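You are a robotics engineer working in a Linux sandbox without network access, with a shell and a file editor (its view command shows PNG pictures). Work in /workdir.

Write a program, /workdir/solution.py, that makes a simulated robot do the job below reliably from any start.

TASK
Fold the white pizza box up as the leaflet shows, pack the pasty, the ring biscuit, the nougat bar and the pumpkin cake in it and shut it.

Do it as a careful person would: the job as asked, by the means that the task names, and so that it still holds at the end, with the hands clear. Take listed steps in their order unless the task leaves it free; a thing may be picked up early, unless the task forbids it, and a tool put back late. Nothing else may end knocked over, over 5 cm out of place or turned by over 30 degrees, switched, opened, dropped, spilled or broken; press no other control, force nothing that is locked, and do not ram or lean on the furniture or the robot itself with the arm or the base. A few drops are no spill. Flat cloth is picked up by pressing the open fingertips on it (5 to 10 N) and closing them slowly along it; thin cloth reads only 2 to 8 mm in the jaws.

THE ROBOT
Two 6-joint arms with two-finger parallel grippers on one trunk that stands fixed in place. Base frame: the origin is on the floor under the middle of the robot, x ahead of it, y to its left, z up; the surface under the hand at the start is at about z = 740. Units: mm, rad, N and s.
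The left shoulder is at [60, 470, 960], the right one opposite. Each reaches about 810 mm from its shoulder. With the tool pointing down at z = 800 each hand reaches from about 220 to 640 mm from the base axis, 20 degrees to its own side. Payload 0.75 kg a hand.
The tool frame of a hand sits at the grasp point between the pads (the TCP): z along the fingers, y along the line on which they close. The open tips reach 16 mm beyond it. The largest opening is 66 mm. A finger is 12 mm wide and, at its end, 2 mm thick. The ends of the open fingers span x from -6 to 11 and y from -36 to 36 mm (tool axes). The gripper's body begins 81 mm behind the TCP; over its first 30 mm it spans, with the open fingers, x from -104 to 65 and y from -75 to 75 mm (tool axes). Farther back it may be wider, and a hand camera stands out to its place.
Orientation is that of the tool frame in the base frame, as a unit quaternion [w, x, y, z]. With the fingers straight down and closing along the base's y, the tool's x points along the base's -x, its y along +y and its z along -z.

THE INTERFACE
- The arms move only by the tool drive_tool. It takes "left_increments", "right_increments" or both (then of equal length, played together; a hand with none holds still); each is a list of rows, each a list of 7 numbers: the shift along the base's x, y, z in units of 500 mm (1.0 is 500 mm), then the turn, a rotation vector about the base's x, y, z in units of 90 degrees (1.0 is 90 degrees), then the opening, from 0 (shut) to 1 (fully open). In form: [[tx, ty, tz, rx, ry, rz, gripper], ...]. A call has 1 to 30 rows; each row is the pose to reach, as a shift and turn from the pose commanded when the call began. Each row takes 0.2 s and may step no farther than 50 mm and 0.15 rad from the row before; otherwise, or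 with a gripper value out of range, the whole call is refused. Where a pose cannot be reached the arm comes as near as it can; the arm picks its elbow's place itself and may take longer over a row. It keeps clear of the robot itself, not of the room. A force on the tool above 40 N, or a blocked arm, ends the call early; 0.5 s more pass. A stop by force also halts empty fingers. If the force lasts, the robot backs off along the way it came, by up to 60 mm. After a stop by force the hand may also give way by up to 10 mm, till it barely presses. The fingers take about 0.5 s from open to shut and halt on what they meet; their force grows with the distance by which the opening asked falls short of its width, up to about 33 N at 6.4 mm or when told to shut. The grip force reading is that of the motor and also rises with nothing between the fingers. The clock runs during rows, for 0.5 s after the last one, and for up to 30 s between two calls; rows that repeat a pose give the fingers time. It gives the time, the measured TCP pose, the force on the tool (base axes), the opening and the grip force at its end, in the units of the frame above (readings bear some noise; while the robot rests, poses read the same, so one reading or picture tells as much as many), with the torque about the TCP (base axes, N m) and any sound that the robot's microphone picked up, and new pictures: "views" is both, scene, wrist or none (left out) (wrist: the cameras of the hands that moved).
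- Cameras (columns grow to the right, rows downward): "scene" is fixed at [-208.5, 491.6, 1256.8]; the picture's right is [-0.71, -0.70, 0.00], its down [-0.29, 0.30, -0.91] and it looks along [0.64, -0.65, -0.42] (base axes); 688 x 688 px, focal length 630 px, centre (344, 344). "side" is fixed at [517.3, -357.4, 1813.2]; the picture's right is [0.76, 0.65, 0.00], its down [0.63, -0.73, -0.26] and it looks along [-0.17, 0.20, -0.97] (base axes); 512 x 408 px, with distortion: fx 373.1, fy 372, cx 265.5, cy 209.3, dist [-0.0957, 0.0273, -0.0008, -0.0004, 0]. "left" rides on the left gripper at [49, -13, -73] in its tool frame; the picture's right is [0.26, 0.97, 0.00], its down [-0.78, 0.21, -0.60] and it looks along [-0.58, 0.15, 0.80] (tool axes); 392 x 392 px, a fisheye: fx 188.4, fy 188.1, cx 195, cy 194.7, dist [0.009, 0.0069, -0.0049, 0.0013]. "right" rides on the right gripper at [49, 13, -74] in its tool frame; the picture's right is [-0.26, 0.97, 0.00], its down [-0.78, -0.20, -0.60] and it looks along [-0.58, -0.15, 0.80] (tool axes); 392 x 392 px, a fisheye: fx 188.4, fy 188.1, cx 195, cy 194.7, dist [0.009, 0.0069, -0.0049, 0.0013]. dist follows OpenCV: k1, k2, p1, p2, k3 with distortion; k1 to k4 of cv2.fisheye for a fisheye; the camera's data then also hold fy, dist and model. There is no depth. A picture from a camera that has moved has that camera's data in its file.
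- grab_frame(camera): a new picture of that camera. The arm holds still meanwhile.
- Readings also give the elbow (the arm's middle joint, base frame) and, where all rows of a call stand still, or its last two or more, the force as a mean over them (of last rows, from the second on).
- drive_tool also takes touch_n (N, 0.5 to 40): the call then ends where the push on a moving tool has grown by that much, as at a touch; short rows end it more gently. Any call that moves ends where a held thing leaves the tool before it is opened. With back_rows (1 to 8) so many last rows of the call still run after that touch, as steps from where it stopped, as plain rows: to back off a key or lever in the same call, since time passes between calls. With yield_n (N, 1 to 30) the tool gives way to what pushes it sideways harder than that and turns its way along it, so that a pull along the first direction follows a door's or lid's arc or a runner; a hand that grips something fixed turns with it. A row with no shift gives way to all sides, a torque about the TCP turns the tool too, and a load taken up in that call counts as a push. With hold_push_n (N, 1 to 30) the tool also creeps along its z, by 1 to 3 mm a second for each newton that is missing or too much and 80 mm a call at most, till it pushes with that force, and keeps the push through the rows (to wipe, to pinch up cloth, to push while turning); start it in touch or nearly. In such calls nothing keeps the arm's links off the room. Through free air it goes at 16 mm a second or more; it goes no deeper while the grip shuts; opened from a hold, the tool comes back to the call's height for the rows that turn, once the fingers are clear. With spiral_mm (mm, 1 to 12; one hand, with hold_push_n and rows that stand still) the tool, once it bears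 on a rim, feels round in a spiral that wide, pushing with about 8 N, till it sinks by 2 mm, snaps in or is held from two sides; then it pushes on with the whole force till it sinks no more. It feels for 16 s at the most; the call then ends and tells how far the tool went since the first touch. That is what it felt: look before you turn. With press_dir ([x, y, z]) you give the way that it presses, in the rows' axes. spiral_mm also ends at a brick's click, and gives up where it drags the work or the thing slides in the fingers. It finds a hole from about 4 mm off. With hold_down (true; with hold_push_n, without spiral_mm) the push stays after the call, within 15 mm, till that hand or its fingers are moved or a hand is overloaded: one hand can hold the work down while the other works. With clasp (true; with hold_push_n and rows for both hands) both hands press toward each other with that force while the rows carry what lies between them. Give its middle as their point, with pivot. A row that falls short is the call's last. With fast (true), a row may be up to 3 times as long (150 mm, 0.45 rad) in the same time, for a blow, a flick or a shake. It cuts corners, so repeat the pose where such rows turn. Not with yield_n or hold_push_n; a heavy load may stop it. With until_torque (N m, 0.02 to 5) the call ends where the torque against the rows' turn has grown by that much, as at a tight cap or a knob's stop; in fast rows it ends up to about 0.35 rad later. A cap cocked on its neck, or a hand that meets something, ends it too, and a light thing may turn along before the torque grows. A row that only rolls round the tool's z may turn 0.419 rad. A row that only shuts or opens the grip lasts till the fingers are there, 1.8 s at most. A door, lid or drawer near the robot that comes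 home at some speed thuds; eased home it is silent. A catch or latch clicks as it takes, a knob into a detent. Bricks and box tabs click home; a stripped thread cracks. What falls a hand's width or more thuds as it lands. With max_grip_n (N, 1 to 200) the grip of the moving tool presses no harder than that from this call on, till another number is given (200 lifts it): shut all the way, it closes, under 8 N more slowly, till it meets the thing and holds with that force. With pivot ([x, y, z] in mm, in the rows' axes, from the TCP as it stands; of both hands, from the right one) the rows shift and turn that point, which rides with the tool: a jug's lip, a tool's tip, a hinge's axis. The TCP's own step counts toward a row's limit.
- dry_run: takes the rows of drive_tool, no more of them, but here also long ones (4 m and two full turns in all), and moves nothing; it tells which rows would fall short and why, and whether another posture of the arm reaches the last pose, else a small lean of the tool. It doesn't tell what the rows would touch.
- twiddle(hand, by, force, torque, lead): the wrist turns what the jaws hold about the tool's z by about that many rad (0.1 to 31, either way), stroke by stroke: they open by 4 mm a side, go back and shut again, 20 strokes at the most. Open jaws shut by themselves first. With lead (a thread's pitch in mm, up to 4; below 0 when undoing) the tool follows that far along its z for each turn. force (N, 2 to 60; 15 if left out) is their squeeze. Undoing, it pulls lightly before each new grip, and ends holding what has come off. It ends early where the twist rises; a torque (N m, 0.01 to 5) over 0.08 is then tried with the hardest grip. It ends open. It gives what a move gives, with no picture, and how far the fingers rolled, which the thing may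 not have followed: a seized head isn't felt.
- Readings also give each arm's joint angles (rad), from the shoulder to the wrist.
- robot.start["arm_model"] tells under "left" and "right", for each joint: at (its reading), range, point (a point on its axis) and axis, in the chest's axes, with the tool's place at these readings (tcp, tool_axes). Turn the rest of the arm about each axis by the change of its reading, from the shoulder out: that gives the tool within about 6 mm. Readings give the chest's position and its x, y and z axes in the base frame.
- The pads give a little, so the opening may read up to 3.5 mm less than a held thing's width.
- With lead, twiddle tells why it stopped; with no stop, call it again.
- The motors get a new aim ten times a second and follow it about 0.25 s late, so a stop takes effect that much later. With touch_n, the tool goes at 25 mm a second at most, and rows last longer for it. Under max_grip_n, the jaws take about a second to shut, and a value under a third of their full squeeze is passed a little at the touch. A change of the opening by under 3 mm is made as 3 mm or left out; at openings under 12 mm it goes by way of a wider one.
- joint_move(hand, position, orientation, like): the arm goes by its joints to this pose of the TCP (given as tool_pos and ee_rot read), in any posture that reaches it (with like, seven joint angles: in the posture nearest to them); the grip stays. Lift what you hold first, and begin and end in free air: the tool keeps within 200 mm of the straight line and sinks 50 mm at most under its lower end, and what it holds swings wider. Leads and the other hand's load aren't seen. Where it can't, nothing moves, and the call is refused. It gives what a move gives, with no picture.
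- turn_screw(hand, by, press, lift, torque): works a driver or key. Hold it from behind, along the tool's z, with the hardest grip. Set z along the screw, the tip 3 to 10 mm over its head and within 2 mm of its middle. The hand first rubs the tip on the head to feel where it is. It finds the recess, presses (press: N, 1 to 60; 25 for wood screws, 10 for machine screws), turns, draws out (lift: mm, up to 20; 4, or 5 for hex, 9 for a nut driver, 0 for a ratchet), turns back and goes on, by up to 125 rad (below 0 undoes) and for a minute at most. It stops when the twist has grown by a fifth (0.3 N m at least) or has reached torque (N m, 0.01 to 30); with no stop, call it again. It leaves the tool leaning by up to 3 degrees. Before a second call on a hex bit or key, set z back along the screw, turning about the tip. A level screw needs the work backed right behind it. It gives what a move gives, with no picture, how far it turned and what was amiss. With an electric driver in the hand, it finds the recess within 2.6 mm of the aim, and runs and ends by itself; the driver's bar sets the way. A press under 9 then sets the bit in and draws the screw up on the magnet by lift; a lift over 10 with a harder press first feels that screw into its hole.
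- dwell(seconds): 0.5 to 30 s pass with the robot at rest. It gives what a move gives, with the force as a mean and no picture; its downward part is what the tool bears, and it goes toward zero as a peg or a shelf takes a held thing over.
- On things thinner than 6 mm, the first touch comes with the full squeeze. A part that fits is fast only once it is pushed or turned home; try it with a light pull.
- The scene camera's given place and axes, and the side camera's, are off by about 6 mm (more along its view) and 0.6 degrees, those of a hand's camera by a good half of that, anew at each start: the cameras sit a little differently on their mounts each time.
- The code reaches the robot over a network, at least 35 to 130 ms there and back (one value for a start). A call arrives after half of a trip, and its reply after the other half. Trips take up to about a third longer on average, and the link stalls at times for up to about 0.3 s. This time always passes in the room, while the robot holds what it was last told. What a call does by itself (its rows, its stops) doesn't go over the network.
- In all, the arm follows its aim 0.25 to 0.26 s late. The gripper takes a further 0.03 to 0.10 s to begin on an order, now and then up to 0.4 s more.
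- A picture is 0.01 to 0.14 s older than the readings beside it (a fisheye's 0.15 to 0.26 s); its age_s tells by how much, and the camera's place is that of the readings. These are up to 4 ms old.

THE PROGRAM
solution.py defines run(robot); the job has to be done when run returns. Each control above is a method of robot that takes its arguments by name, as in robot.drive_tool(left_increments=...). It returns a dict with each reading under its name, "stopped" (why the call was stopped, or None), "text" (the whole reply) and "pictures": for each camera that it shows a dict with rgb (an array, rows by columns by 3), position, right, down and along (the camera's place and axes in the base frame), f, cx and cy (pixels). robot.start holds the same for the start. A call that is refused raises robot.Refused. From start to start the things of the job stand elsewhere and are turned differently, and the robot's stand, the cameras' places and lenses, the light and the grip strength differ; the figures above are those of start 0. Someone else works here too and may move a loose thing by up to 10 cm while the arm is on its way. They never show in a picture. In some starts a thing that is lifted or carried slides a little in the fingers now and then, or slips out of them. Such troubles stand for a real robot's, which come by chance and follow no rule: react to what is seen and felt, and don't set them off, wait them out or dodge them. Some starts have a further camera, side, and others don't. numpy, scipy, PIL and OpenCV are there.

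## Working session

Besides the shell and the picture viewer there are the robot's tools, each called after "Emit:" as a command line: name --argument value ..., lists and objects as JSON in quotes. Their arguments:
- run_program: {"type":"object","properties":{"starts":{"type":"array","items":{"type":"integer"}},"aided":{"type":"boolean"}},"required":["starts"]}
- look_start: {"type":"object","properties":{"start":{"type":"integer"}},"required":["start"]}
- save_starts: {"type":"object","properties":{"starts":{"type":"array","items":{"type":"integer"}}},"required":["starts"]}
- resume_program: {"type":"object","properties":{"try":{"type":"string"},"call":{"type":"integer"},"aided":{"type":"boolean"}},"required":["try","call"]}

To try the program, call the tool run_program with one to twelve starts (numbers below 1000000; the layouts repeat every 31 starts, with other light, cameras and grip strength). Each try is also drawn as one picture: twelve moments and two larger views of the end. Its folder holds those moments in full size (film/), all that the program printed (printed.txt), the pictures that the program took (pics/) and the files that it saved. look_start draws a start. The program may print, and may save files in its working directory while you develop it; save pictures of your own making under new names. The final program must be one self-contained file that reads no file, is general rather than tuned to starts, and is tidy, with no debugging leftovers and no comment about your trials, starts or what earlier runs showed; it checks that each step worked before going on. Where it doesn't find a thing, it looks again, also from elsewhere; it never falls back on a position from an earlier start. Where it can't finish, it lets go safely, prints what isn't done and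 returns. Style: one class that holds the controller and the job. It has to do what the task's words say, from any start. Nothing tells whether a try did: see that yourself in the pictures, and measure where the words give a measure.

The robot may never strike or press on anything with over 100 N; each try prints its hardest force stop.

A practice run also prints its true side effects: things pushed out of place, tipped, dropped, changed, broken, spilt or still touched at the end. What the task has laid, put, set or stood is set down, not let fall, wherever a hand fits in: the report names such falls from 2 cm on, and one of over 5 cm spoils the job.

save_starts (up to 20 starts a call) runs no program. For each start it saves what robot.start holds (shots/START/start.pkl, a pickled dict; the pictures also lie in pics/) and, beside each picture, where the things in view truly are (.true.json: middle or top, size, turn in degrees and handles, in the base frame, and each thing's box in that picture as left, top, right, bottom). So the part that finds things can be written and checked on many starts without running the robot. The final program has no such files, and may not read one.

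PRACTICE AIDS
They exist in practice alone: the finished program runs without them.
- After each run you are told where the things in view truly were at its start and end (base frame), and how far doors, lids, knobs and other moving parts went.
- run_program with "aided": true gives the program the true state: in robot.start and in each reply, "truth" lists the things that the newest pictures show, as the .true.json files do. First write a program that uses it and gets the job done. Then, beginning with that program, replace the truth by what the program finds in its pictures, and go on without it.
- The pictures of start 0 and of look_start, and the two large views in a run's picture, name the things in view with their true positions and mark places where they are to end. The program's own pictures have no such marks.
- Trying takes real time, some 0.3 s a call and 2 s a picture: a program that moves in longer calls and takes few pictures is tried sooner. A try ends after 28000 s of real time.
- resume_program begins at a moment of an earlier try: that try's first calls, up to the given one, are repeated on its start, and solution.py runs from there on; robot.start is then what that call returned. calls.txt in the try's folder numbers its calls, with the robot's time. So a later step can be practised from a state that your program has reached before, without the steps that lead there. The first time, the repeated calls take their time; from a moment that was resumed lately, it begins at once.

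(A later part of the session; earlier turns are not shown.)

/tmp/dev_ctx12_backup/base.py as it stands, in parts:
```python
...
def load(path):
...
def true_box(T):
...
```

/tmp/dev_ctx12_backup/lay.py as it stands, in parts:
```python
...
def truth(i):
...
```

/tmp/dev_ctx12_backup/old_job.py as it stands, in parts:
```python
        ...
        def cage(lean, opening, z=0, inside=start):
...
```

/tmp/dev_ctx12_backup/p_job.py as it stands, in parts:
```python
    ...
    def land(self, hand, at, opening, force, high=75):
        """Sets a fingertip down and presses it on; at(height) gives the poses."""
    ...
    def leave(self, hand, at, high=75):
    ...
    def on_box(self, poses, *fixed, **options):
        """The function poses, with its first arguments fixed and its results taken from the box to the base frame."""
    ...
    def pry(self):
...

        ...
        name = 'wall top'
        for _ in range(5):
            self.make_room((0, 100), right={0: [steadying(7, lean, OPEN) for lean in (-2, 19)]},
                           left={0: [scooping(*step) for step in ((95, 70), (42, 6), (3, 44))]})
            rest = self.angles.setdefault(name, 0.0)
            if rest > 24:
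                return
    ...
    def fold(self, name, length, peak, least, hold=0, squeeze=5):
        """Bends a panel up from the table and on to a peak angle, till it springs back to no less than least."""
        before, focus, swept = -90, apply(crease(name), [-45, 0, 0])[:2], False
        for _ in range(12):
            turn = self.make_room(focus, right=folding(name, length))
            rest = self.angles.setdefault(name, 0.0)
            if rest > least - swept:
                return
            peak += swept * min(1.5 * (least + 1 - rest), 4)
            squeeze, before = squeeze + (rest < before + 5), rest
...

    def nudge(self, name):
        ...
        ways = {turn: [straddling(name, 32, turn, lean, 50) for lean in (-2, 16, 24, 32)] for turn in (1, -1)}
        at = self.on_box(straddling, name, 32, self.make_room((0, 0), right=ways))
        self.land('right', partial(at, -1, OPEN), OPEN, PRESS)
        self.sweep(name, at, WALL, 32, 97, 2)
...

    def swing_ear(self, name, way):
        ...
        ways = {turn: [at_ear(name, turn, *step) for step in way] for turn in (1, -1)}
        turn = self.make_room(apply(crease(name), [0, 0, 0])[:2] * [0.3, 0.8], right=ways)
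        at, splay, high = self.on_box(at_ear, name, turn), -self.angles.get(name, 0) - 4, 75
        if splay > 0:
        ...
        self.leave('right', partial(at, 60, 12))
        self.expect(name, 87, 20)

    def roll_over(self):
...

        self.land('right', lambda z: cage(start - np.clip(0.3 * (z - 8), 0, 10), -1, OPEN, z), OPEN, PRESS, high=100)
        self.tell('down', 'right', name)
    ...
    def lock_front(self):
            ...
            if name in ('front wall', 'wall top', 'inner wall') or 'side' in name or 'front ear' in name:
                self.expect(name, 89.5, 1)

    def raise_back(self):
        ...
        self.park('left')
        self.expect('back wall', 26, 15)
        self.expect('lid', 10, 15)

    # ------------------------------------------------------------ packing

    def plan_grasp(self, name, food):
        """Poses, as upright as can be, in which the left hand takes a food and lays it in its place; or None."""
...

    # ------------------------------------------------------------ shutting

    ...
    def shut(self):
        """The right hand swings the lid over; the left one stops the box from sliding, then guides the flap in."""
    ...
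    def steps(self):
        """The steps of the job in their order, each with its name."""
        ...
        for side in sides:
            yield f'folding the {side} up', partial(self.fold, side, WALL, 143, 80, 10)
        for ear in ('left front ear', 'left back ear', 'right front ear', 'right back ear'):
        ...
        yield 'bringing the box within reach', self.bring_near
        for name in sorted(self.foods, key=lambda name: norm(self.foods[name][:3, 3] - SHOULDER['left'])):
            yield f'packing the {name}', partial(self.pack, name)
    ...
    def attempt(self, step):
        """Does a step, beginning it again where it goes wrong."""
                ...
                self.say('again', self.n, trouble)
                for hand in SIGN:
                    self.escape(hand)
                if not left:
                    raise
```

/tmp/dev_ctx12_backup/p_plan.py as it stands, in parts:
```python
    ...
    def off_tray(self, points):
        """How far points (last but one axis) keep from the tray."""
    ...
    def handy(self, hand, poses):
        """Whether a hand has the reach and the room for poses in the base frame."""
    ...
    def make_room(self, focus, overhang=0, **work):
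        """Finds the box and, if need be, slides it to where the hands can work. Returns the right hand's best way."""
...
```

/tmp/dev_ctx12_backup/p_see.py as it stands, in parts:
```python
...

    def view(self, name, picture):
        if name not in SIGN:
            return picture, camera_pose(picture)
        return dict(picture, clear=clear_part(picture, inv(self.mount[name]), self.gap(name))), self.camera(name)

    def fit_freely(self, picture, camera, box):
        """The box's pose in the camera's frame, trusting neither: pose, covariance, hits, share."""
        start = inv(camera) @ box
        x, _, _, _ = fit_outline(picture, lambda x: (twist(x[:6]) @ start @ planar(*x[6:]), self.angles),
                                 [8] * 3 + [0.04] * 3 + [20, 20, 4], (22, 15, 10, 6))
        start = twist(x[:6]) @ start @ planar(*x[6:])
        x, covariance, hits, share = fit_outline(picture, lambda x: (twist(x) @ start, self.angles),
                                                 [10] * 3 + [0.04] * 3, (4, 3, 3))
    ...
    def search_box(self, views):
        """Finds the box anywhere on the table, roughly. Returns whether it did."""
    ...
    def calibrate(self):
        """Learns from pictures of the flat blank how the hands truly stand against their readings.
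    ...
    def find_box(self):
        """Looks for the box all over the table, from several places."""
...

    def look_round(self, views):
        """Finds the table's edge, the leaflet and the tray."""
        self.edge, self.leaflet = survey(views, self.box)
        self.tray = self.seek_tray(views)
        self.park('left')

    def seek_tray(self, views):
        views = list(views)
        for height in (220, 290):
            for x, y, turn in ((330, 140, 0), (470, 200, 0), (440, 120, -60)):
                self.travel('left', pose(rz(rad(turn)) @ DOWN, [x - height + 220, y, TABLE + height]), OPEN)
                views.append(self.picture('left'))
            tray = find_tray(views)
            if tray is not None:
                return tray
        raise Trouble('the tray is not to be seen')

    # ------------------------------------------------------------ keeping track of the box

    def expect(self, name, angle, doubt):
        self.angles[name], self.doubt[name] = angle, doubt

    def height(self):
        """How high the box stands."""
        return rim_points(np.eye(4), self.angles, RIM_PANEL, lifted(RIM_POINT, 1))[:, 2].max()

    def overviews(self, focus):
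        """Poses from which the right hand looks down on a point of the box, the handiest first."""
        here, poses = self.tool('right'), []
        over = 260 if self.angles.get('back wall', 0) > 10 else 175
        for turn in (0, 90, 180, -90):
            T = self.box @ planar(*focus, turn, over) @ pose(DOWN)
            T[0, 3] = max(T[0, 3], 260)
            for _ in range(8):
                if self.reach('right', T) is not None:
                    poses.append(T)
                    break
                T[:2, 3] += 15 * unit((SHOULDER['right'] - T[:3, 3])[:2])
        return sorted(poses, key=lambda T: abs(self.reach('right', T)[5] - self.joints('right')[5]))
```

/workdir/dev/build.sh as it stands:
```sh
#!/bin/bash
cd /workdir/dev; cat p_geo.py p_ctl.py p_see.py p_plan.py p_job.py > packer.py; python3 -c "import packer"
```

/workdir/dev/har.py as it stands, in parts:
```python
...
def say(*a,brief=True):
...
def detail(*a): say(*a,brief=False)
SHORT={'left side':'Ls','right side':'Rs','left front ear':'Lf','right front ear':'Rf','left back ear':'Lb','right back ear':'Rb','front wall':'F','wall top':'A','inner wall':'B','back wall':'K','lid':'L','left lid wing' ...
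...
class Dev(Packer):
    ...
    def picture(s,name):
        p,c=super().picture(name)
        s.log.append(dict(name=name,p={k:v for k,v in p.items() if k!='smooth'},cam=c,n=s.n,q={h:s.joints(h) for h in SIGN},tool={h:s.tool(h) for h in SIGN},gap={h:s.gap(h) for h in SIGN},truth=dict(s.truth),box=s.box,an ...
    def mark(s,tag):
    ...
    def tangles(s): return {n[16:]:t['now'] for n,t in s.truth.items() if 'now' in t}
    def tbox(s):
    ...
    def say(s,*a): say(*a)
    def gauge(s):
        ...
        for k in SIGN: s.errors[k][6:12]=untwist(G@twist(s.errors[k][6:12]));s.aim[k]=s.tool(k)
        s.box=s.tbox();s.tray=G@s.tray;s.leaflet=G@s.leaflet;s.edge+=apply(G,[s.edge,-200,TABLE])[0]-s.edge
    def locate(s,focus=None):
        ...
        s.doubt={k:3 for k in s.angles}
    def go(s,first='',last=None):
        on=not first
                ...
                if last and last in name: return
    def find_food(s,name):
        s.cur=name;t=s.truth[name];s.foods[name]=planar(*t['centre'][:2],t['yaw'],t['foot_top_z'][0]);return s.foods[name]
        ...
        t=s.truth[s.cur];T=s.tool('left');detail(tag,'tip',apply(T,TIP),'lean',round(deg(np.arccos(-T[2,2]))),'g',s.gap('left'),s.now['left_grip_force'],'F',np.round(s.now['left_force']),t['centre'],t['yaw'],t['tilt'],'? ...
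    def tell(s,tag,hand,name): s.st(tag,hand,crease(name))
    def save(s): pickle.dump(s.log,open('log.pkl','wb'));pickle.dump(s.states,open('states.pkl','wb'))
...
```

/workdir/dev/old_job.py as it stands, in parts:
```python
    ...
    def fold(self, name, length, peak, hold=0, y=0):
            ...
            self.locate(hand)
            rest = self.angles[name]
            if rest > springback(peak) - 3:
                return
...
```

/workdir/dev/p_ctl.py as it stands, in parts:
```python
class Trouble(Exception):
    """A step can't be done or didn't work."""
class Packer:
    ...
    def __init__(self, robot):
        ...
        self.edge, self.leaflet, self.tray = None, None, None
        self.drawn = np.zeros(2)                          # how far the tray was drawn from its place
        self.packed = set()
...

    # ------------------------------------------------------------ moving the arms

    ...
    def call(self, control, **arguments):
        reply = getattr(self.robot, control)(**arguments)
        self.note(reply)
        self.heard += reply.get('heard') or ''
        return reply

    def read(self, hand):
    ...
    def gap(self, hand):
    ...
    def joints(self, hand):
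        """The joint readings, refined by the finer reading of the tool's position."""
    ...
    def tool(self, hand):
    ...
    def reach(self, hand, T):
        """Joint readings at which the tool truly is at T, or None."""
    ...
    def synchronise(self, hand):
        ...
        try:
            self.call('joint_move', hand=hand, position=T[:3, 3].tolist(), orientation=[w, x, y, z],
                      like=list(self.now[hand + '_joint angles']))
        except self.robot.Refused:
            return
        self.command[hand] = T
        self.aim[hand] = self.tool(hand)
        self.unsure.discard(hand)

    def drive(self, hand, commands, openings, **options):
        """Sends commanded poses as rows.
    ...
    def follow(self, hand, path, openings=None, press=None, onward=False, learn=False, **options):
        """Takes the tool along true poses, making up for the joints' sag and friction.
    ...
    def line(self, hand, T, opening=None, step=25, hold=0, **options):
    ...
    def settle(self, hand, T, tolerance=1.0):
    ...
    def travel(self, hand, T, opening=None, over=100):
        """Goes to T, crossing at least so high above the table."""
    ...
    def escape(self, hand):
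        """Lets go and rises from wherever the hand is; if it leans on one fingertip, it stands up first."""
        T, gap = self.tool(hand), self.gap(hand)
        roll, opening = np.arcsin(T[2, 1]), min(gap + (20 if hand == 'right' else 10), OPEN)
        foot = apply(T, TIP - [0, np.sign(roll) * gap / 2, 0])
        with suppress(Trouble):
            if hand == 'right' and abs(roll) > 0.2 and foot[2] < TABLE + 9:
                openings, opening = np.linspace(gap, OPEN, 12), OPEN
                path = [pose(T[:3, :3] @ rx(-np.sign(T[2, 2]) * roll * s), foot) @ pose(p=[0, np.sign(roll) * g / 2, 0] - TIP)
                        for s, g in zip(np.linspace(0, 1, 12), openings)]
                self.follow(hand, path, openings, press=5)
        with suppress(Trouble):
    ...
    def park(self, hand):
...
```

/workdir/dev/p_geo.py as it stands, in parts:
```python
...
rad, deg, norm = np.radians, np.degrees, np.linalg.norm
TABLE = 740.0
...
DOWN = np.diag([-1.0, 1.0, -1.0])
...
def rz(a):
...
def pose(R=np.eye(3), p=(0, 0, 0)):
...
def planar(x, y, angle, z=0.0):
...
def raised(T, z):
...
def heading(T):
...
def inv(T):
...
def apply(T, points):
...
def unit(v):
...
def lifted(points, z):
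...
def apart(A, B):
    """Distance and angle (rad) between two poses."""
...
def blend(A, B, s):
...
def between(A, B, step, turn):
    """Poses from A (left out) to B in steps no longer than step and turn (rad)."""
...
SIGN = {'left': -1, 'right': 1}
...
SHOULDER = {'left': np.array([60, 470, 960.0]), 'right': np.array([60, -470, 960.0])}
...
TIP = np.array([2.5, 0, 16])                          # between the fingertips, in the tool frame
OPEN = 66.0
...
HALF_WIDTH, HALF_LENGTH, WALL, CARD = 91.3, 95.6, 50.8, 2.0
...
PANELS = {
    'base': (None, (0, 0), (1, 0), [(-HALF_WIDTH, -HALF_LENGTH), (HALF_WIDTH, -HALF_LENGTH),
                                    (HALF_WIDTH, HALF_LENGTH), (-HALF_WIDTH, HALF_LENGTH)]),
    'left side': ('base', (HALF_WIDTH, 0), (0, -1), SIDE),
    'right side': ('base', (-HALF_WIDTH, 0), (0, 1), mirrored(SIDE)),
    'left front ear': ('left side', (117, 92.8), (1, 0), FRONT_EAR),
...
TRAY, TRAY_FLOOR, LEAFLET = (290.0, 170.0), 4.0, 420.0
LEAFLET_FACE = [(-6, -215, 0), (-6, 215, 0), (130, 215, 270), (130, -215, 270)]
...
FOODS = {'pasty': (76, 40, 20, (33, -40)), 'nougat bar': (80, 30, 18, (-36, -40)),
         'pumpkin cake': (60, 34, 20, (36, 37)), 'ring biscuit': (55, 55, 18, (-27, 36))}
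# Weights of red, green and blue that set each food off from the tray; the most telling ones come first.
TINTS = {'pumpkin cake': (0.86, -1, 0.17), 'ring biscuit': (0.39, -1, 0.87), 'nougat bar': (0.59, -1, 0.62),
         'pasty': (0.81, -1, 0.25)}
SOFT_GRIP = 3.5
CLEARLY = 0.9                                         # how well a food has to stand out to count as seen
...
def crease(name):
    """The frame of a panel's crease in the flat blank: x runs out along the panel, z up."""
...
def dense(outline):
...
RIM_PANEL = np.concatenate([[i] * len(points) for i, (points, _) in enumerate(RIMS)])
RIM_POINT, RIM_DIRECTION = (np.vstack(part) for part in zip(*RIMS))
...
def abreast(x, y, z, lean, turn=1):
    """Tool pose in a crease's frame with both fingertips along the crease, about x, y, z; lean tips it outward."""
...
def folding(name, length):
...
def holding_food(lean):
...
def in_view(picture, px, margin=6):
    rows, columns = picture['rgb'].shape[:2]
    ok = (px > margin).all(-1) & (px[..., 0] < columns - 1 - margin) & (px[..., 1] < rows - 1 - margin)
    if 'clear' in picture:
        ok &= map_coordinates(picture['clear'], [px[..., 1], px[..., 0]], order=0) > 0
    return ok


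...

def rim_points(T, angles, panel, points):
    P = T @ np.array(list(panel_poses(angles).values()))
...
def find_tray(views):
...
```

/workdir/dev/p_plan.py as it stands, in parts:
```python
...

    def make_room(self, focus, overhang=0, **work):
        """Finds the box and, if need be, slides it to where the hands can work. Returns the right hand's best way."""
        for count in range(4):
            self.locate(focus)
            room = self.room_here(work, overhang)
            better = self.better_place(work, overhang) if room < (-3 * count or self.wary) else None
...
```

View /tmp/m.png

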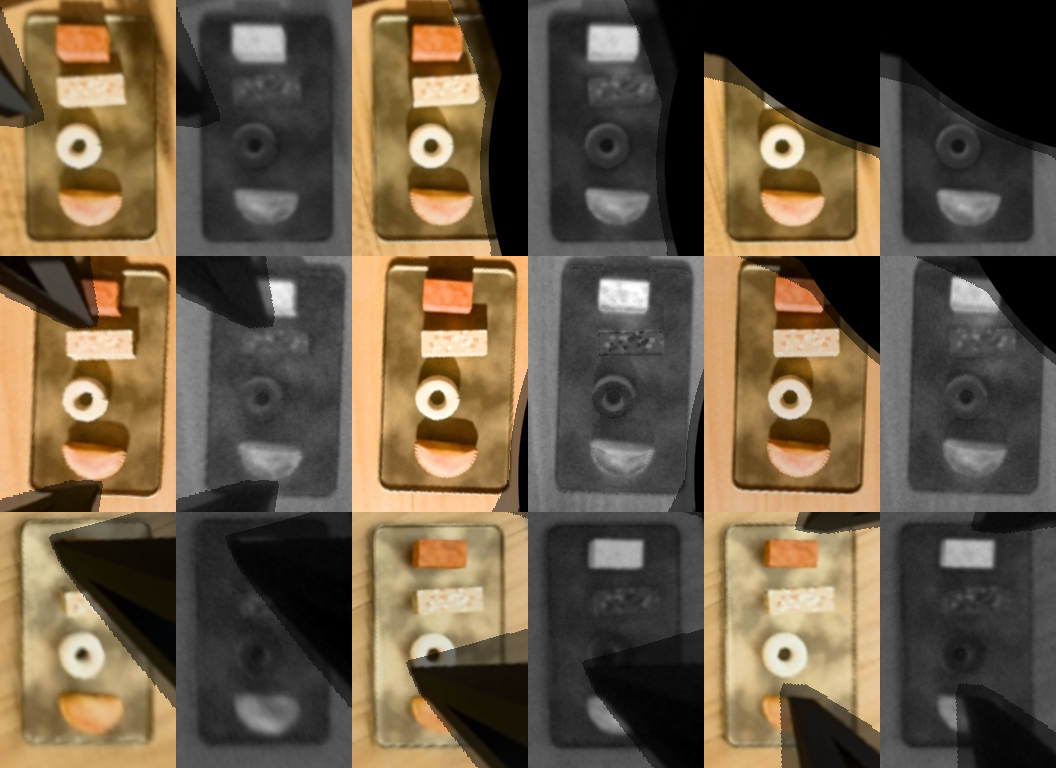

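```bash
cd /workdir/dev; python3 - <<'EOF'
s=open('p_geo.py').read()
s=s.replace("""TINTS = {'pumpkin cake': (0.86, -1, 0.17), 'ring biscuit': (0.39, -1, 0.87), 'nougat bar': (0.59, -1, 0.62),
         'pasty': (0.81, -1, 0.25)}""","""TINTS = {'pumpkin cake': (0.86, -1, 0.17), 'ring biscuit': (0.39, -1, 0.87), 'pasty': (0.81, -1, 0.25),
         'nougat bar': (0.59, -1, 0.62)}""")
s=s.replace('''def rim_points(''','''def without_box(views, box, angles):
    """The views with the box taken out of their clear parts."""
    return [(dict(picture, clear=picture['clear'] > cv2.dilate(box_mask(picture, inv(camera) @ box, angles, 1),
                                                               np.ones((7, 7)))), camera) for picture, camera in views]


def rim_points(''')
s=s.replace("""    ok = (px > margin).all(-1) & (px[..., 0] < columns - 1 - margin) & (px[..., 1] < rows - 1 - margin)
    if 'clear' in picture:
        ok &= map_coordinates(picture['clear'], [px[..., 1], px[..., 0]], order=0) > 0
    return ok
""","""    inside = (px > margin).all(-1) & (px[..., 0] < columns - 1 - margin) & (px[..., 1] < rows - 1 - margin)
    return inside & (map_coordinates(picture['clear'], [px[..., 1], px[..., 0]], order=0) > 0)
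""")
open('p_geo.py','w').write(s)

s=open('p_ctl.py').read()
a=s.index("        self.drawn = np.zeros(2)");b=s.index("    # ------------------------------------------------------------ moving the arms")
s=s[:a]+'''        self.tray_home = None
        self.foods = {}                                   # the poses of those that are still to be packed
        self.packed = {}                                  # those of the others, in the box's frame
        self.held = None                                  # the place and the tool pose for the food in the left hand

'''+s[b:]
s=s.replace('''        roll, opening = np.arcsin(T[2, 1]), min(gap + (20 if hand == 'right' else 10), OPEN)
''','''        roll, opening = np.arcsin(T[2, 1]), min(gap + (20 if hand == 'right' else 10), OPEN)
        opening = 0 if hand == 'left' and self.held else opening
''').replace('"""Lets go and rises from wherever the hand is; if it leans on one fingertip, it stands up first."""',
'"""Lets go of the card and rises from wherever the hand is; if it leans on one fingertip, it stands up first."""')
open('p_ctl.py','w').write(s)

s=open('p_see.py').read()
a=s.index("    def view(self");b=s.index("    def fit_freely(")
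s=s[:a]+'''    def view(self, name, picture):
        """A picture, with a smoothed copy and the part of it that is worth looking at, and its camera's pose."""
        if name in SIGN:
            camera, clear = self.camera(name), clear_part(picture, inv(self.mount[name]), self.gap(name))
        else:
            camera, clear = camera_pose(picture), np.ones(picture['rgb'].shape[:2], np.uint8)
        picture = dict(picture, clear=clear, smooth=cv2.GaussianBlur(np.float32(picture['rgb']), (0, 0), 0.7))
        if self.leaflet is not None:
            blank_out(picture, inv(camera) @ self.leaflet, LEAFLET_FACE)
        return picture, camera

'''+s[b:]
a=s.index("    def look_round(")
s=s[:a]+'''    def look_round(self, views):
        """Finds the table's edge, the leaflet and the tray."""
        self.edge, self.leaflet = survey(views, self.box)
        self.seek_tray(views)
        self.park('left')

    def seek_tray(self, views):
        """Looks for the tray all over the table. Returns the views."""
        for height in (220, 290):
            for x, y, turn in ((330, 140, 0), (470, 200, 0), (440, 120, -60)):
                self.travel('left', pose(rz(rad(turn)) @ DOWN, [x - height + 220, y, TABLE + height]), OPEN)
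                views = views + [self.picture('left')]
            tray = find_tray(views)
            if tray is not None:
                self.tray = tray
                return views
        raise Trouble('the tray is not to be seen')

    # ------------------------------------------------------------ keeping track of things

    def look_down(self, hand, spots):
        """Views from these frames above the table, or from as near as the hand gets, each with it turned another way."""
        views, used = [], []
        for spot in spots:
            choices = []
            for turn in (0, 90, 180, -90):
                T = spot @ planar(0, 0, turn) @ pose(DOWN)
                T[0, 3] = max(T[0, 3], 260)
                for short in range(20):
                    if self.handy(hand, [T]):
                        roll = abs(self.reach(hand, T)[5] - self.joints(hand)[5])
                        choices.append((20 * used.count(turn) + roll + 0.3 * short, turn, T))
                        break
                    T[:2, 3] += 15 * unit((SHOULDER[hand] - T[:3, 3])[:2])
            if choices:
                _, turn, T = min(choices)
                used.append(turn)
                self.travel(hand, T, OPEN)
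                views.append(self.picture(hand))
        return views

    def expect(self, name, angle, doubt):
        self.angles[name], self.doubt[name] = angle, doubt

    def distrust(self):
        """Puts every crease in doubt that was worked on and isn't locked."""
        self.doubt = {name: doubt if doubt < 1 else max(doubt, 20) for name, doubt in self.doubt.items()}

    def height(self):
        """How high the box stands."""
        return rim_points(np.eye(4), self.angles, RIM_PANEL, lifted(RIM_POINT, 1))[:, 2].max()

    def locate(self, focus, beyond=None):
        """Looks at the box from above a point of it, or two, and takes its place and doubtful angles from that."""
        self.park('left')
        over = 275 if self.angles.get('back wall', 0) > 10 else 175
        spots = (focus, focus if beyond is None else beyond)
        views = self.look_down('right', [self.box @ planar(*spot, 0, over) for spot in spots])
        box, angles, share = track_box(views, self.box, self.angles, self.doubt)
        if share < 0.62:
            self.say(f'poor {share:.2f}')
            views += self.look_down('right', [self.box @ planar(0, y, 0, 275) for y in (60, -60, -180)])
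            self.distrust()
            starts = [self.box] + ([self.box] if self.search_box(views) else [])
            box, angles, share = max((track_box(views, start, self.angles, self.doubt) for start in starts),
                                     key=lambda fit: agreement(views, *fit[:2]))
        if share < 0.45:
            self.find_box()
            raise Trouble('the box does not look as it should')
        self.located(box, angles, share, views)
        self.box = box
        self.angles.update({name: angle for name, angle in angles.items() if self.doubt[name] > 3})
        self.doubt = {name: min(doubt, 3) for name, doubt in self.doubt.items()}

    def look_at_tray(self):
        """Finds the tray anew. Returns views of it."""
        self.park('right')
        before = self.tray
        views = self.look_down('left', [before @ planar(x, 0, 0, 190) for x in (-70, 0, 70)])
        tray = find_tray(without_box(views, self.box, self.angles))
        if tray is None or apart(tray, before)[0] > 50:
            views = self.seek_tray(without_box(views, self.box, self.angles))
        else:
            self.tray = tray
        if apart(self.tray, before)[1] > np.pi / 2:
            self.tray = self.tray @ planar(0, 0, 180)
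        return views

    def spot(self, name, views, middle, reach):
        """Notes where a food lies outside the box, if the views show it within reach of a place; says whether they do."""
        others = [food for other, food in self.foods.items() if other != name]
        score, food = find_food(name, without_box(views, self.box, self.angles), middle[:3, 3], reach, others)
        self.spotted(name, score, food, reach)
        if score > CLEARLY:
            self.foods[name] = raised(food, TRAY_FLOOR * (self.off_tray(food[None, :3, 3]) < 0))
        return score > CLEARLY

    def find_foods(self, names):
        """Looks for these foods on the tray, then all round it and the box. Returns those that it doesn't find."""
        views = self.look_at_tray()
        self.foods = {name: food for name, food in self.foods.items() if name not in names}
        missing = [name for name in TINTS if name in names and not self.spot(name, views, self.tray, 150)]
        if missing:
            middle = planar(*(self.tray + self.box)[:2, 3] / 2, 0, TABLE)
            views += self.look_down('left', [middle @ planar(x, y, 0, 200) for x in (-90, 90) for y in (-60, 160)])
        return [name for name in missing if not self.spot(name, views, middle, 350)]

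    def find_packed(self, name, views):
        """Notes where a food lies in the box, if the views show it there; says whether they do."""
        score, food = find_food(name, views, self.box[:3, 3], 85, [self.box @ T for T in self.packed.values()], True)
        self.spotted(name, score, food, 0)
        seen = score > CLEARLY and np.abs(apply(inv(self.box), food[:3, 3])[:2]).max() < 76
        if seen:
            self.packed[name] = inv(self.box) @ food
        return seen
'''
open('p_see.py','w').write(s)

s=open('p_plan.py').read()
s=s.replace('''    def make_room(self, focus, overhang=0, **work):''','''    def make_room(self, *focus, overhang=0, **work):''').replace("            self.locate(focus)\n","            self.locate(*focus)\n")
open('p_plan.py','w').write(s)

s=open('p_job.py').read()
a=s.index("    def plan_grasp(");b=s.index("    # ------------------------------------------------------------ shutting")
s=s[:a]+'''    def plan_grasp(self, name):
        """A place in the box for a food, and the most upright poses in which the left hand takes and lays it; or None."""
        length, width, _, _ = FOODS[name]
        places = free_places(name, self.packed)
        for place, lean in product([*places[:1], *places[10::25]], (0, 10, -10, 16, -16, 21, -21, 26, -26, 30, -30)):
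            lays = [self.box @ T for T in laying(name, lean, place) if self.within_reach(self.box @ T)]
            takes = [self.foods[name] @ planar(0, 0, angle) @ holding_food(lean)
                     for angle in range(0, 360, 180 if length > width else 20) if lays]
            pairs = list(product(filter(self.within_reach, takes), lays))
            if pairs:
                return place, *min(pairs, key=partial(self.strain, 'left'))
        return None

    def within_reach(self, T):
        return self.handy('left', [T, raised(T, 72)])

    def slide_tray(self, target):
        """Slides the tray toward a target, the left fingertips pressed on a free spot that makes it turn as it should."""
        self.park('right')
        move = target @ inv(self.tray)

        def wrong_turn(spot):
            arm = spot - self.tray[:3, 3]
            turn = np.cross(arm, apply(move, spot) - spot)[2] / (arm @ arm + 110**2)
            return abs(turn - rad(heading(move))) + norm(arm) / 3000

        spots = apply(self.tray, lifted(list(product(range(-120, 121, 10), range(-60, 61, 10))), 0))
        for spot, turn in product(sorted(spots, key=wrong_turn), (1, -1)):
            free = all((np.abs(apply(inv(food), spot))[:2] > np.divide(FOODS[name][:2], 2) + 24).any()
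                       for name, food in self.foods.items())
            T = planar(*spot[:2], deg(np.arctan2(*(SHOULDER['left'] - spot)[1::-1])), TABLE) @ abreast(
                0, 0, TRAY_FLOOR, 25, turn)
            end = pose(p=apply(move, spot) - spot) @ T
            if free and self.handy('left', [raised(T, 60), T, end]):
                self.land('left', partial(raised, T), 12, 10, 60)
                self.follow('left', between(T, end, 8, 1) + [end], press=10)
                self.leave('left', partial(raised, end), 60)
                self.tray = target
                self.say('tray', apply(inv(target) @ move, spot)[:2], target[:2, 3], round(heading(target)), self.truth['baking sheet']['centre'][:2], self.truth['baking sheet']['yaw'])
                return
        raise Trouble('the tray is out of reach')

    def draw_tray(self, angles=(0, 15, 30, 45, 60), least=30):
        """Draws the tray toward the left arm, turning off by the first of these angles that keeps it in the clear."""
        way = max(((SHOULDER['left'] - food[:3, 3])[:2] for food in self.foods.values()), key=norm)
        rim = dense(apply(self.box, rectangle(2 * HALF_WIDTH, 2 * HALF_LENGTH)))
        for angle in angles:
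            shift = rz(-rad(angle))[:2, :2] @ unit(way) * np.clip(norm(way) - 590, least, 130)
            if self.off_tray(rim - [*shift, 0]) > 8 and self.tray[0, 3] + shift[0] > self.edge + 90:
                break
        self.slide_tray(planar(*shift, 0) @ self.tray)
        self.find_foods(list(self.foods))

    def take(self, name):
        """Looks closely at a food and picks it up."""
        hand = 'left'
        for _ in range(8):
            if name not in self.foods and self.find_foods([name]) and self.find_foods(set(FOODS) - set(self.packed)):
                raise Trouble(f'the {name} is not to be seen')
            plan, before = self.plan_grasp(name), self.foods[name]
            if plan is None:
                self.draw_tray()
                continue
            place, take, lay = plan
            self.travel(hand, raised(take, 50), OPEN)
            if not self.spot(name, [self.picture(hand)], before, 28):
                del self.foods[name]
                continue
            shift, turn = apart(before, self.foods[name])
            if shift < 7 and abs(np.sin(turn)) < 0.17:
                break
        else:
            raise Trouble(f'the {name} can not be reached')
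        middle = self.foods.pop(name)[:3, 3]
        take = pose(p=middle) @ planar(0, 0, (heading(self.last_seen) - heading(before) + 90) % 180 - 90) @ pose(p=-before[:3, 3]) @ take
        self.line(hand, raised(take, 22), min(FOODS[name][1] + 18, OPEN), learn=True)
        self.settle(hand, raised(take, 20))
        self.line(hand, take, step=8, learn=True, touch_n=None)
'''+s[b:]
open('/tmp/p_job_draft.py','w').write(s)
EOF
echo ok
```

```text
ok
```

```bash
cd /workdir/dev; python3 - <<'EOF'
d=open('/tmp/p_job_draft.py').read()
s=open('p_job.py').read()
head=d[d.index("    def plan_grasp("):d.index("    def take(self")]
a=s.index("    def plan_grasp(");b=s.index("    # ------------------------------------------------------------ shutting")
s=s[:a]+head+'''    def approach(self, name):
        """Brings the open left hand over a food and makes sure of it by a close look. Returns the plan for it."""
        for _ in range(8):
            if name not in self.foods and self.find_foods([name]) and name in self.find_foods(FOODS.keys() - self.packed):
                raise Trouble(f'the {name} is not to be seen')
            plan, before = self.plan_grasp(name), self.foods[name]
            if plan is None:
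                self.draw_tray()
                continue
            place, take, lay = plan
            self.travel('left', raised(take, 50), OPEN)
            if not self.spot(name, [self.picture('left')], before, 28):
                del self.foods[name]
                continue
            food = self.foods[name]
            turn = (heading(food) - heading(before) + 90) % 180 - 90
            if apart(food, before)[0] < 8 and abs(turn) < 12:
                return place, pose(rz(rad(turn)), food[:3, 3]) @ pose(p=-before[:3, 3]) @ take, lay
        raise Trouble(f'the {name} can not be reached')

    def pick_up(self, name):
        hand = 'left'
        place, take, lay = self.approach(name)
        del self.foods[name]
        self.line(hand, raised(take, 22), min(FOODS[name][1] + 20, OPEN), learn=True)
        self.settle(hand, raised(take, 20))
        self.line(hand, take, step=8, learn=True)
        self.line(hand, take, 0, hold=6, onward=True, max_grip_n=SOFT_GRIP)
        self.food(f'{name} gripped', name)
        self.held = place, take, raised(lay, (self.tool(hand) - take)[2, 3])

    def set_down(self, T):
        """Sets the held food down with the tool at T. Says whether it stayed in the fingers till then."""
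        hand = 'left'
        self.travel(hand, raised(T, 70), over=92)
        if self.gap(hand) > 10:
            self.line(hand, raised(T, 8), step=12, learn=True)
            self.line(hand, raised(T, -1), step=3, onward=True)
        kept, self.held = self.gap(hand) > 10, None
        if kept:
            self.line(hand, raised(T, -1), self.gap(hand) + 8, hold=2, onward=True)
            self.follow(hand, [raised(T, z) for z in (3, 10, 25, 45)], onward=True)
        self.line(hand, raised(T, 72), OPEN, hold=1, onward=True)
        return kept

    def pack(self, name):
        """Moves a food into the box; if it slips out on the way, finds it and takes it again."""
        for _ in range(4):
            self.park('right')
            if not self.held:
                self.pick_up(name)
            place, _, lay = self.held
            kept = self.set_down(lay)
            self.food(f'kept {kept}', name)
            if self.find_packed(name, [self.picture('left')]) or self.find_packed(name, self.locate((0, 0))):
                return
            if self.find_foods([name]) and kept:
                self.packed[name] = planar(*place, 90)
                return
        raise Trouble(f'the {name} keeps slipping out of the fingers')

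    def bring_near(self):
        """Finds the food and brings the box within the left hand's reach; the tray may have to give way."""
        ways = {sign: [T for name, (*_, place) in FOODS.items() for T in laying(name, sign * (30 if place[1] < 0 else 21), place)
                       if T[1, 2] < 0] for sign in (1, -1)}
        if self.find_foods(FOODS):
            raise Trouble('some of the food is not to be seen')
        if self.tray_home is None:
            self.tray_home = self.tray
        if self.prospect({'left': ways}, 45) < 3:
            self.draw_tray((35, 50), 130)
        self.make_room((0, 0), overhang=45, left=ways)

    def put_tray_back(self):
        """Takes the box out of the way and slides the tray to where it was."""
        for count in range(6):
            shift, turn = apart(self.tray, self.tray_home)
            if shift < 12 + 4 * count and turn < 0.1 + 0.04 * count:
                return
            if count == 0:
                present, self.tray = self.tray, self.tray_home
                try:
                    self.make_room((0, 0), right={0: [pose(DOWN, [0, 0, 100])]})
                finally:
                    self.tray = present
            self.slide_tray(blend(self.tray, self.tray_home, min(135 / (shift + 1), 1)))
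            self.look_at_tray()
        raise Trouble('the tray does not go back to its place')

'''+s[b:]
def rep(a,b):
    global s
    assert s.count(a)==1,(s.count(a),a)
    s=s.replace(a,b)
rep('''        before, focus, swept = -90, apply(crease(name), [-45, 0, 0])[:2], False
        for _ in range(12):
            turn = self.make_room(focus, right=folding(name, length))
            rest = self.angles.setdefault(name, 0.0)
            if rest > least - swept:
                return
''','''        before, foci, swept = -90, apply(crease(name), [[-45, 0, 0], [20, 0, 0]])[:, :2], False
        self.expect(name, self.angles.get(name, 0.0), max(self.doubt.get(name, 0), 3))
        for _ in range(12):
            turn = self.make_room(*foci, right=folding(name, length))
            rest, least = self.angles[name], least - 1.5 * swept
            if rest > least:
                return
''')
rep('''        for _ in range(5):
            self.make_room((0, 100), right''','''        self.expect(name, self.angles.get(name, 0.0), max(self.doubt.get(name, 0), 3))
        for _ in range(5):
            self.make_room((0, 100), right''')
rep("            rest = self.angles.setdefault(name, 0.0)\n            if rest > 24","            rest = self.angles[name]\n            if rest > 24")
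rep('''        at = self.on_box(straddling, name, 32, self.make_room((0, 0), right=ways))
''','''        self.expect(name, self.angles[name], 8)
        at = self.on_box(straddling, name, 32, self.make_room((0, 0), right=ways))
''')
rep('''        turn = self.make_room(apply(crease(name), [0, 0, 0])[:2] * [0.3, 0.8], right=ways)
''','''        focus, side = crease(name)[:2, 3] * [0.3, 0.8], PANELS[name][0]
        if name not in self.angles:
            self.expect(name, 0.0, 15)
        turn = self.make_room(focus, right=ways)
''')
rep("-self.angles.get(name, 0) - 4, 75","-self.angles[name] - 4, 75")
rep('''        self.expect(name, 87, 20)
''','''        self.expect(name, 87, 45)
        self.expect(side, self.angles[side], 2 * self.doubt[side] if self.doubt[side] > 1 else self.doubt[side])
        self.locate(focus)
        if self.angles[name] < 50:
            raise Trouble(f'the {name} did not stay in')
        self.angles[name] = 87
''')
rep('''        self.land('right', lambda z: cage(start''','''        self.expect('inner wall', self.angles.get('inner wall', 30), 25)
        self.land('right', lambda z: cage(start''')
rep("self.expect(name, 89.5, 1)","self.expect(name, 90, 0.5)")
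rep('''        self.park('left')
        self.expect('back wall', 26, 15)
        self.expect('lid', 10, 15)
''','''        self.expect('back wall', 26, 15)
        self.expect('lid', 0, 6)
        self.locate((0, -100), (0, -200))
        if self.angles['back wall'] + self.angles['lid'] < 12:
            raise Trouble('the back wall did not come up')
''')
rep('''        self.park('left')
        for name in ('back wall', 'lid', 'lid flap'):
            self.expect(name, 90, 10)
''','''        for expectation in (('back wall', 89, 5), ('lid', 90, 24), ('lid flap', 85, 8)):
            self.expect(*expectation)
        self.locate((0, 0), (0, -140))
        if self.angles['back wall'] + self.angles['lid'] < 168:
            raise Trouble('the lid sprang open')
''')
rep("partial(self.fold, side, WALL, 143, 80, 10)","partial(self.fold, side, WALL, 143, 78.5, 10)")
rep("for name in sorted(self.foods, key=lambda name: norm(self.foods[name][:3, 3] - SHOULDER['left'])):",
    "for name in sorted(FOODS, key=lambda name: norm(self.foods.get(name, self.box)[:3, 3] - SHOULDER['left'])):")
rep('''                for hand in SIGN:
                    self.escape(hand)
                if not left:
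                    raise
''','''                for hand in SIGN:
                    self.escape(hand)
                self.distrust()
                if not left:
                    raise

    def run(self):
        """Does the job; where it can't, sets down what it holds and tells what isn't done."""
        name = 'finding the blank'
        try:
            self.attempt(lambda: self.look_round(self.calibrate()))
            for name, step in self.steps():
                self.attempt(step)
        except Trouble as trouble:
            undone = ['folding the box'] * (self.tray_home is None) + [f'packing the {food}' for food in FOODS
                                                                       if food not in self.packed]
            print(f'Stopped while {name}: {trouble}. Not done: {", ".join(undone + ["shutting the box"])}.')
            with suppress(Trouble):
                if self.held:
                    self.set_down(self.held[1])
        else:
            print('The box is folded, packed and shut.')
        for hand in SIGN:
            with suppress(Trouble):
                self.park(hand)
''')
open('p_job.py','w').write(s)

s=open('p_see.py').read()
rep('''            starts = [self.box] + ([self.box] if self.search_box(views) else [])
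''','''            starts = [self.box]
            if self.search_box(views):
                starts.append(self.box)
''')
rep('''        self.doubt = {name: min(doubt, 3) for name, doubt in self.doubt.items()}
''','''        self.doubt = {name: min(doubt, 3) for name, doubt in self.doubt.items()}
        return views
''')
rep('"""Looks at the box from above a point of it, or two, and takes its place and doubtful angles from that."""',
 '"""Takes the box\'s place and its doubtful angles from views above one or two points of it. Returns those."""')
open('p_see.py','w').write(s)
s=open('p_ctl.py').read()
rep('''        reply = getattr(self.robot, control)(**arguments)
''','''        try:
            reply = getattr(self.robot, control)(**arguments)
        except self.robot.Refused as refusal:
            raise Trouble(f'{control} was refused') from refusal
''')
rep('''        try:
            self.call('joint_move', hand=hand, position=T[:3, 3].tolist(), orientation=[w, x, y, z],
                      like=list(self.now[hand + '_joint angles']))
        except self.robot.Refused:
            return
        self.command[hand] = T
        self.aim[hand] = self.tool(hand)
        self.unsure.discard(hand)
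''','''        with suppress(Trouble):
            self.call('joint_move', hand=hand, position=T[:3, 3].tolist(), orientation=[w, x, y, z],
                      like=list(self.now[hand + '_joint angles']))
            self.command[hand], self.aim[hand] = T, self.tool(hand)
            self.unsure.discard(hand)
''')
open('p_ctl.py','w').write(s)

s=open('har.py').read()
a=s.index("    def locate(s");b=s.index("    def go(s")
s=s[:a]+'''    def located(s,box,angles,share,views):
        n=len(views);tb=s.tbox();A=s.tangles();d=inv(tb)@box
        fresh=set().union(*[e['seen'] for e in s.log[-n:]])
        for e in s.log[-n:]: e.update(truth=dict(s.truth),fresh=fresh,tbox=tb,focus=1,doubt=dict(s.doubt),est=(box,angles,share))
        bad=[k for k in angles if s.doubt[k]>3 and abs(angles[k]-A.get(k,0))>(6 if 'ear' not in k else 28)]
        say('loc',s.n,np.r_[d[:2,3],heading(d)],f'{share:.2f}',*[f"{SHORT[k]}{A.get(k,0):.0f}>{v:.0f}" for k,v in angles.items() if s.doubt[k]>3],brief=bool(bad) or norm(d[:2,3])>3.5)
    def spotted(s,name,score,food,reach):
        t=s.truth[name];d=inv(planar(*t['centre'][:2],t['yaw']))@food
        say('spot',s.n,name[:4],reach,f'{score:.1f}',d[:2,3],round((heading(d)+90)%180-90),brief=bool(score<1.1 or norm(d[:2,3])>8))
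    def land(s,hand,at,opening,force,high=75):
        if hand=='right' and high>50:
            s.travel(hand,at(high),opening);v=s.picture(hand);s.log[-1]['land']=1;p=v[0]
            _,_,px,nn=silhouette(p,inv(v[1])@s.box,s.angles);detail('landview',len(px),f'{card_edges(p,px,nn,6)[1].mean() if len(px) else 0:.2f}')
        super().land(hand,at,opening,force,high)
'''+s[b:]
a=s.index("    def find_food(s");b=s.index("    def tell(s")
s=s[:a]+'''    def food(s,tag,name):
        t=s.truth[name];T=s.tool('left');say(tag,'tip',apply(T,TIP),'lean',round(deg(np.arccos(-T[2,2]))),'g',s.gap('left'),s.now['left_grip_force'],t['centre'],t['yaw'],t['tilt'],'?'*(name not in s.fresh),'inbox',apply(inv(s.box),t['centre']),brief='False' in tag)
'''+s[b:]
rep("truth=dict(s.truth),box=s.box,","truth=dict(s.truth),seen=set(getattr(s,'fresh',())),box=s.box,")
rep("        s.box=s.tbox();s.tray=G@s.tray","        s.box=s.tbox();s.tray=G@s.tray")
open('har.py','w').write(s)
EOF
./build.sh; cat ../solution.py; cat t14.py | head -60; grep -n "stacked_views\|quantile\|def matches\|in_view" p_geo.py
```

```text
import sys; sys.path.insert(0,'/workdir/dev')
from har import *
@main
def run(robot):
    c=Dev(robot); c.look_round(c.calibrate()); c.gauge(); c.mark('cal'); c.go()
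import sys,pickle,time; sys.path.insert(0,'/workdir/dev')
from packer import *
M=pickle.load(open('dev/maps.pkl','rb'))
class Done(Exception): pass
class S(Packer):
    def __init__(s,m):
        s.box,s.edge,s.leaflet,t=m;s.tray=t;s.leaflet=planar(999,0,0,TABLE) if s.leaflet is None else s.leaflet;s.angles={};s.doubt={};s.errors={h:np.zeros(18) for h in SIGN};s.out=[];s.drawn=np.zeros(2);s.packed=set();s.wary=0;s.foods={};s.heard=''
    def locate(s,f): pass
    def say(s,t): pass
    def slide(s,way,wall,turn): s.box=way[-1];s.out.append(f'>{s.box[0,3]:.0f},{s.box[1,3]:.0f},{heading(s.box):.0f}{(wall or "d")[0]}')
    def find_foods(s): pass
    def make_room(s,f,o=0,**w):
        try: super().make_room(f,o,**w)
        except Trouble: s.out.append('FAIL')
        s.out.append(f'{min(s.best_way(h,s.box,x)[0] for h,x in w.items()):.0f}');raise Done
after=[{'right side':81},{'left side':81},{'left front ear':87},{'left back ear':87},{'right back ear':87},{'right front ear':87},{'wall top':37},{'wall top':87},{},{},{'front wall':50},{'front wall':89,'inner wall':90,'left side':89,'right side':89},{},{},{'left lid wing':95},{'right lid wing':95},{'lid flap':60},{'back wall':26,'lid':10},{},{},{}]
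tags='Rs Ls Lf Lb Rf Rb pry A nR nL F roll pL pR Lw Rw P K pack tray shut'.split()
for k,m in M.items():
    s=S(m);t=time.time();s.find_food=None
    for (n,f),a,g in zip(s.steps(),after,tags):
        s.out.append((n[12].upper()+'s' if g in('Ls','Rs') else g)+':')
        try: f()
        except Done: pass
        s.angles.update({n[12:-3]:81} if 'side up' in n and 'fold' in n else a)
    print(k,' '.join(s.out).replace(': ',':'),f'{time.time()-t:.0f}s')
440:def in_view(picture, px, margin=6):
475:    return image, in_view(picture, px)
512:    ok = (np.abs(before - behind) > 0.9) & in_view(picture, px) & spaced & steep
547:            found &= in_view(picture, target)
609:def stacked_views(views, height, xs, ys):
619:def quantile(stack, share):
620:    """A quantile along the first axis, leaving out what is not a number."""
637:def matches(image, xs, ys, shapes, band, angles):
708:    field = edge_field(-np.log(stacked_views(views, TABLE + 7, xs, ys)[..., 0] + 10), 0.1)
716:    stack = stacked_views(views, TABLE, xs, ys)
768:        tint = quantile(stacked_views(views, TABLE + TRAY_FLOOR + height / 2, xs, ys) @ weights, 0.5)
```

```bash
cd /workdir/dev; python3 - <<'EOF'
from packer import *
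import pickle,glob,base
F=pickle.load(open('/tmp/foods.pkl','rb'));M=pickle.load(open('maps.pkl','rb'));np.set_printoptions(precision=0,suppress=True)
print([n for n in F[1] if 'pizza' not in n])
for f in glob.glob('/workdir/runs/09[34]_*/states.pkl'):
    k=int(f.split('start')[1].split('/')[0]);S=pickle.load(open(f,'rb'));s=S[min(S)];M[k]=(s['box'],s['edge'],s['leaflet'],s['tray'])
for k in range(31):
    d=F[k]
    if 'baking sheet' not in d:
        c=np.mean([d[n]['centre'][:2] for n in FOODS],0);d['baking sheet']=dict(centre=[*c,744],yaw=d['nougat bar']['yaw'])
    d['baking sheet']['yaw']=d['nougat bar']['yaw']
    if k not in M:
        st=pickle.load(open(f'/workdir/shots/{k}/start.pkl','rb'));R=type('R',(),{'start':st});p=Packer(R);box=base.true_box(d)
        e,l=survey([p.view(n,x) for n,x in st['pictures'].items()],box);M[k]=(box,e,l,None)
    b,e,l,_=M[k];l=planar(999,0,0) if l is None else l;print(k,b[:2,3],round(heading(b)),round(e),l[:2,3],round(heading(l)),np.array(d['baking sheet']['centre'][:2]),end=' | ')
pickle.dump(M,open('maps.pkl','wb'));pickle.dump(F,open('/tmp/foods.pkl','wb'))
EOF
python3 fake.py 0 1 13
```

```text
['pasty', 'ring biscuit', 'nougat bar', 'pumpkin cake', 'baking sheet', 'box leaflet']
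0 [ 337. -264.] -5 188 [ 548. -298.] 11 [437. 132.] | 1 [ 369. -197.] -8 202 [ 531. -261.] -3 [470. 175.] | 2 [ 311. -186.] 4 200 [ 512. -294.] 1 [373. 206.] | 3 [ 460. -306.] 20 296 [ 744. -206.] -1 [538.  81.] | 4 [ 424. -236.] 6 248 [ 696. -166.] 1 [454.  82.] | 5 [ 442. -278.] -15 252 [ 644. -315.] 12 [464.  80.] | 6 [ 375. -160.] 7 204 [ 616. -110.] 13 [313. 240.] | 7 [ 332. -183.] -13 199 [ 579. -297.] 2 [564.  84.] | 8 [ 334. -201.] -15 170 [ 590. -177.] 0 [350. 235.] | 9 [ 426. -159.] -18 248 [ 736. -198.] 15 [446. 158.] | 10 [394. -94.] 5 232 [ 572. -134.] 7 [495. 244.] | 11 [ 346. -313.] 19 201 [ 555. -405.] 8 [416.  96.] | 12 [ 408. -245.] -17 196 [ 600. -454.] 7 [478.  96.] | 13 [ 500. -231.] 17 300 [ 712. -135.] 6 [608. 202.] | 14 [ 368. -240.] -2 224 [ 600. -302.] -12 [457. 103.] | 15 [ 384. -156.] 10 240 [ 624. -350.] -9 [520. 153.] | 16 [ 389. -174.] -6 188 [ 632. -154.] 10 [539. 230.] | 17 [ 353. -249.] -7 157 [ 526. -151.] -10 [465. 203.] | 18 [ 378. -218.] -20 192 [ 596. -318.] -14 [497. 143.] | 19 [ 435. -269.] -10 248 [ 660. -366.] -7 [514.  86.] | 20 [ 384. -194.] -16 212 [ 656. -182.] -3 [458. 237.] | 21 [ 499. -265.] -10 244 [ 680. -190.] -7 [455. 145.] | 22 [ 320. -169.] -7 169 [ 573. -142.] 8 [362. 178.] | 23 [ 460. -204.] -2 296 [ 688. -170.] -2 [414. 188.] | 24 [ 376. -110.] -35 150 [ 607. -147.] -15 [428. 204.] | 25 [ 412. -108.] -7 208 [604. -98.] 12 [518. 251.] | 26 [ 461. -244.] 7 252 [ 704. -190.] 0 [451. 134.] | 27 [ 397. -209.] -15 248 [ 668. -250.] -6 [599. 178.] | 28 [ 397. -227.] 26 252 [ 680. -230.] -1 [494. 190.] | 29 [ 458. -167.] 19 296 [ 684. -258.] 0 [667. 243.] | 30 [ 329. -325.] -24 168 [ 560. -347.] -11 [436.  69.] | 1 in4 tray0 fo >400,-208,-8 pr >400,-244,-10 nu >380,-196,-5 fo >410,-124,-15 fo >400,-196,-0 br >340,-88,25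 sh >400,-196,5 OK 29s
13 in4 tray2 fo >420,-184,17 fo >440,-280,20 ra >410,-196,0 br >370,-52,5 pa T109 pu >410,-196,0 T109 OK 27s
```

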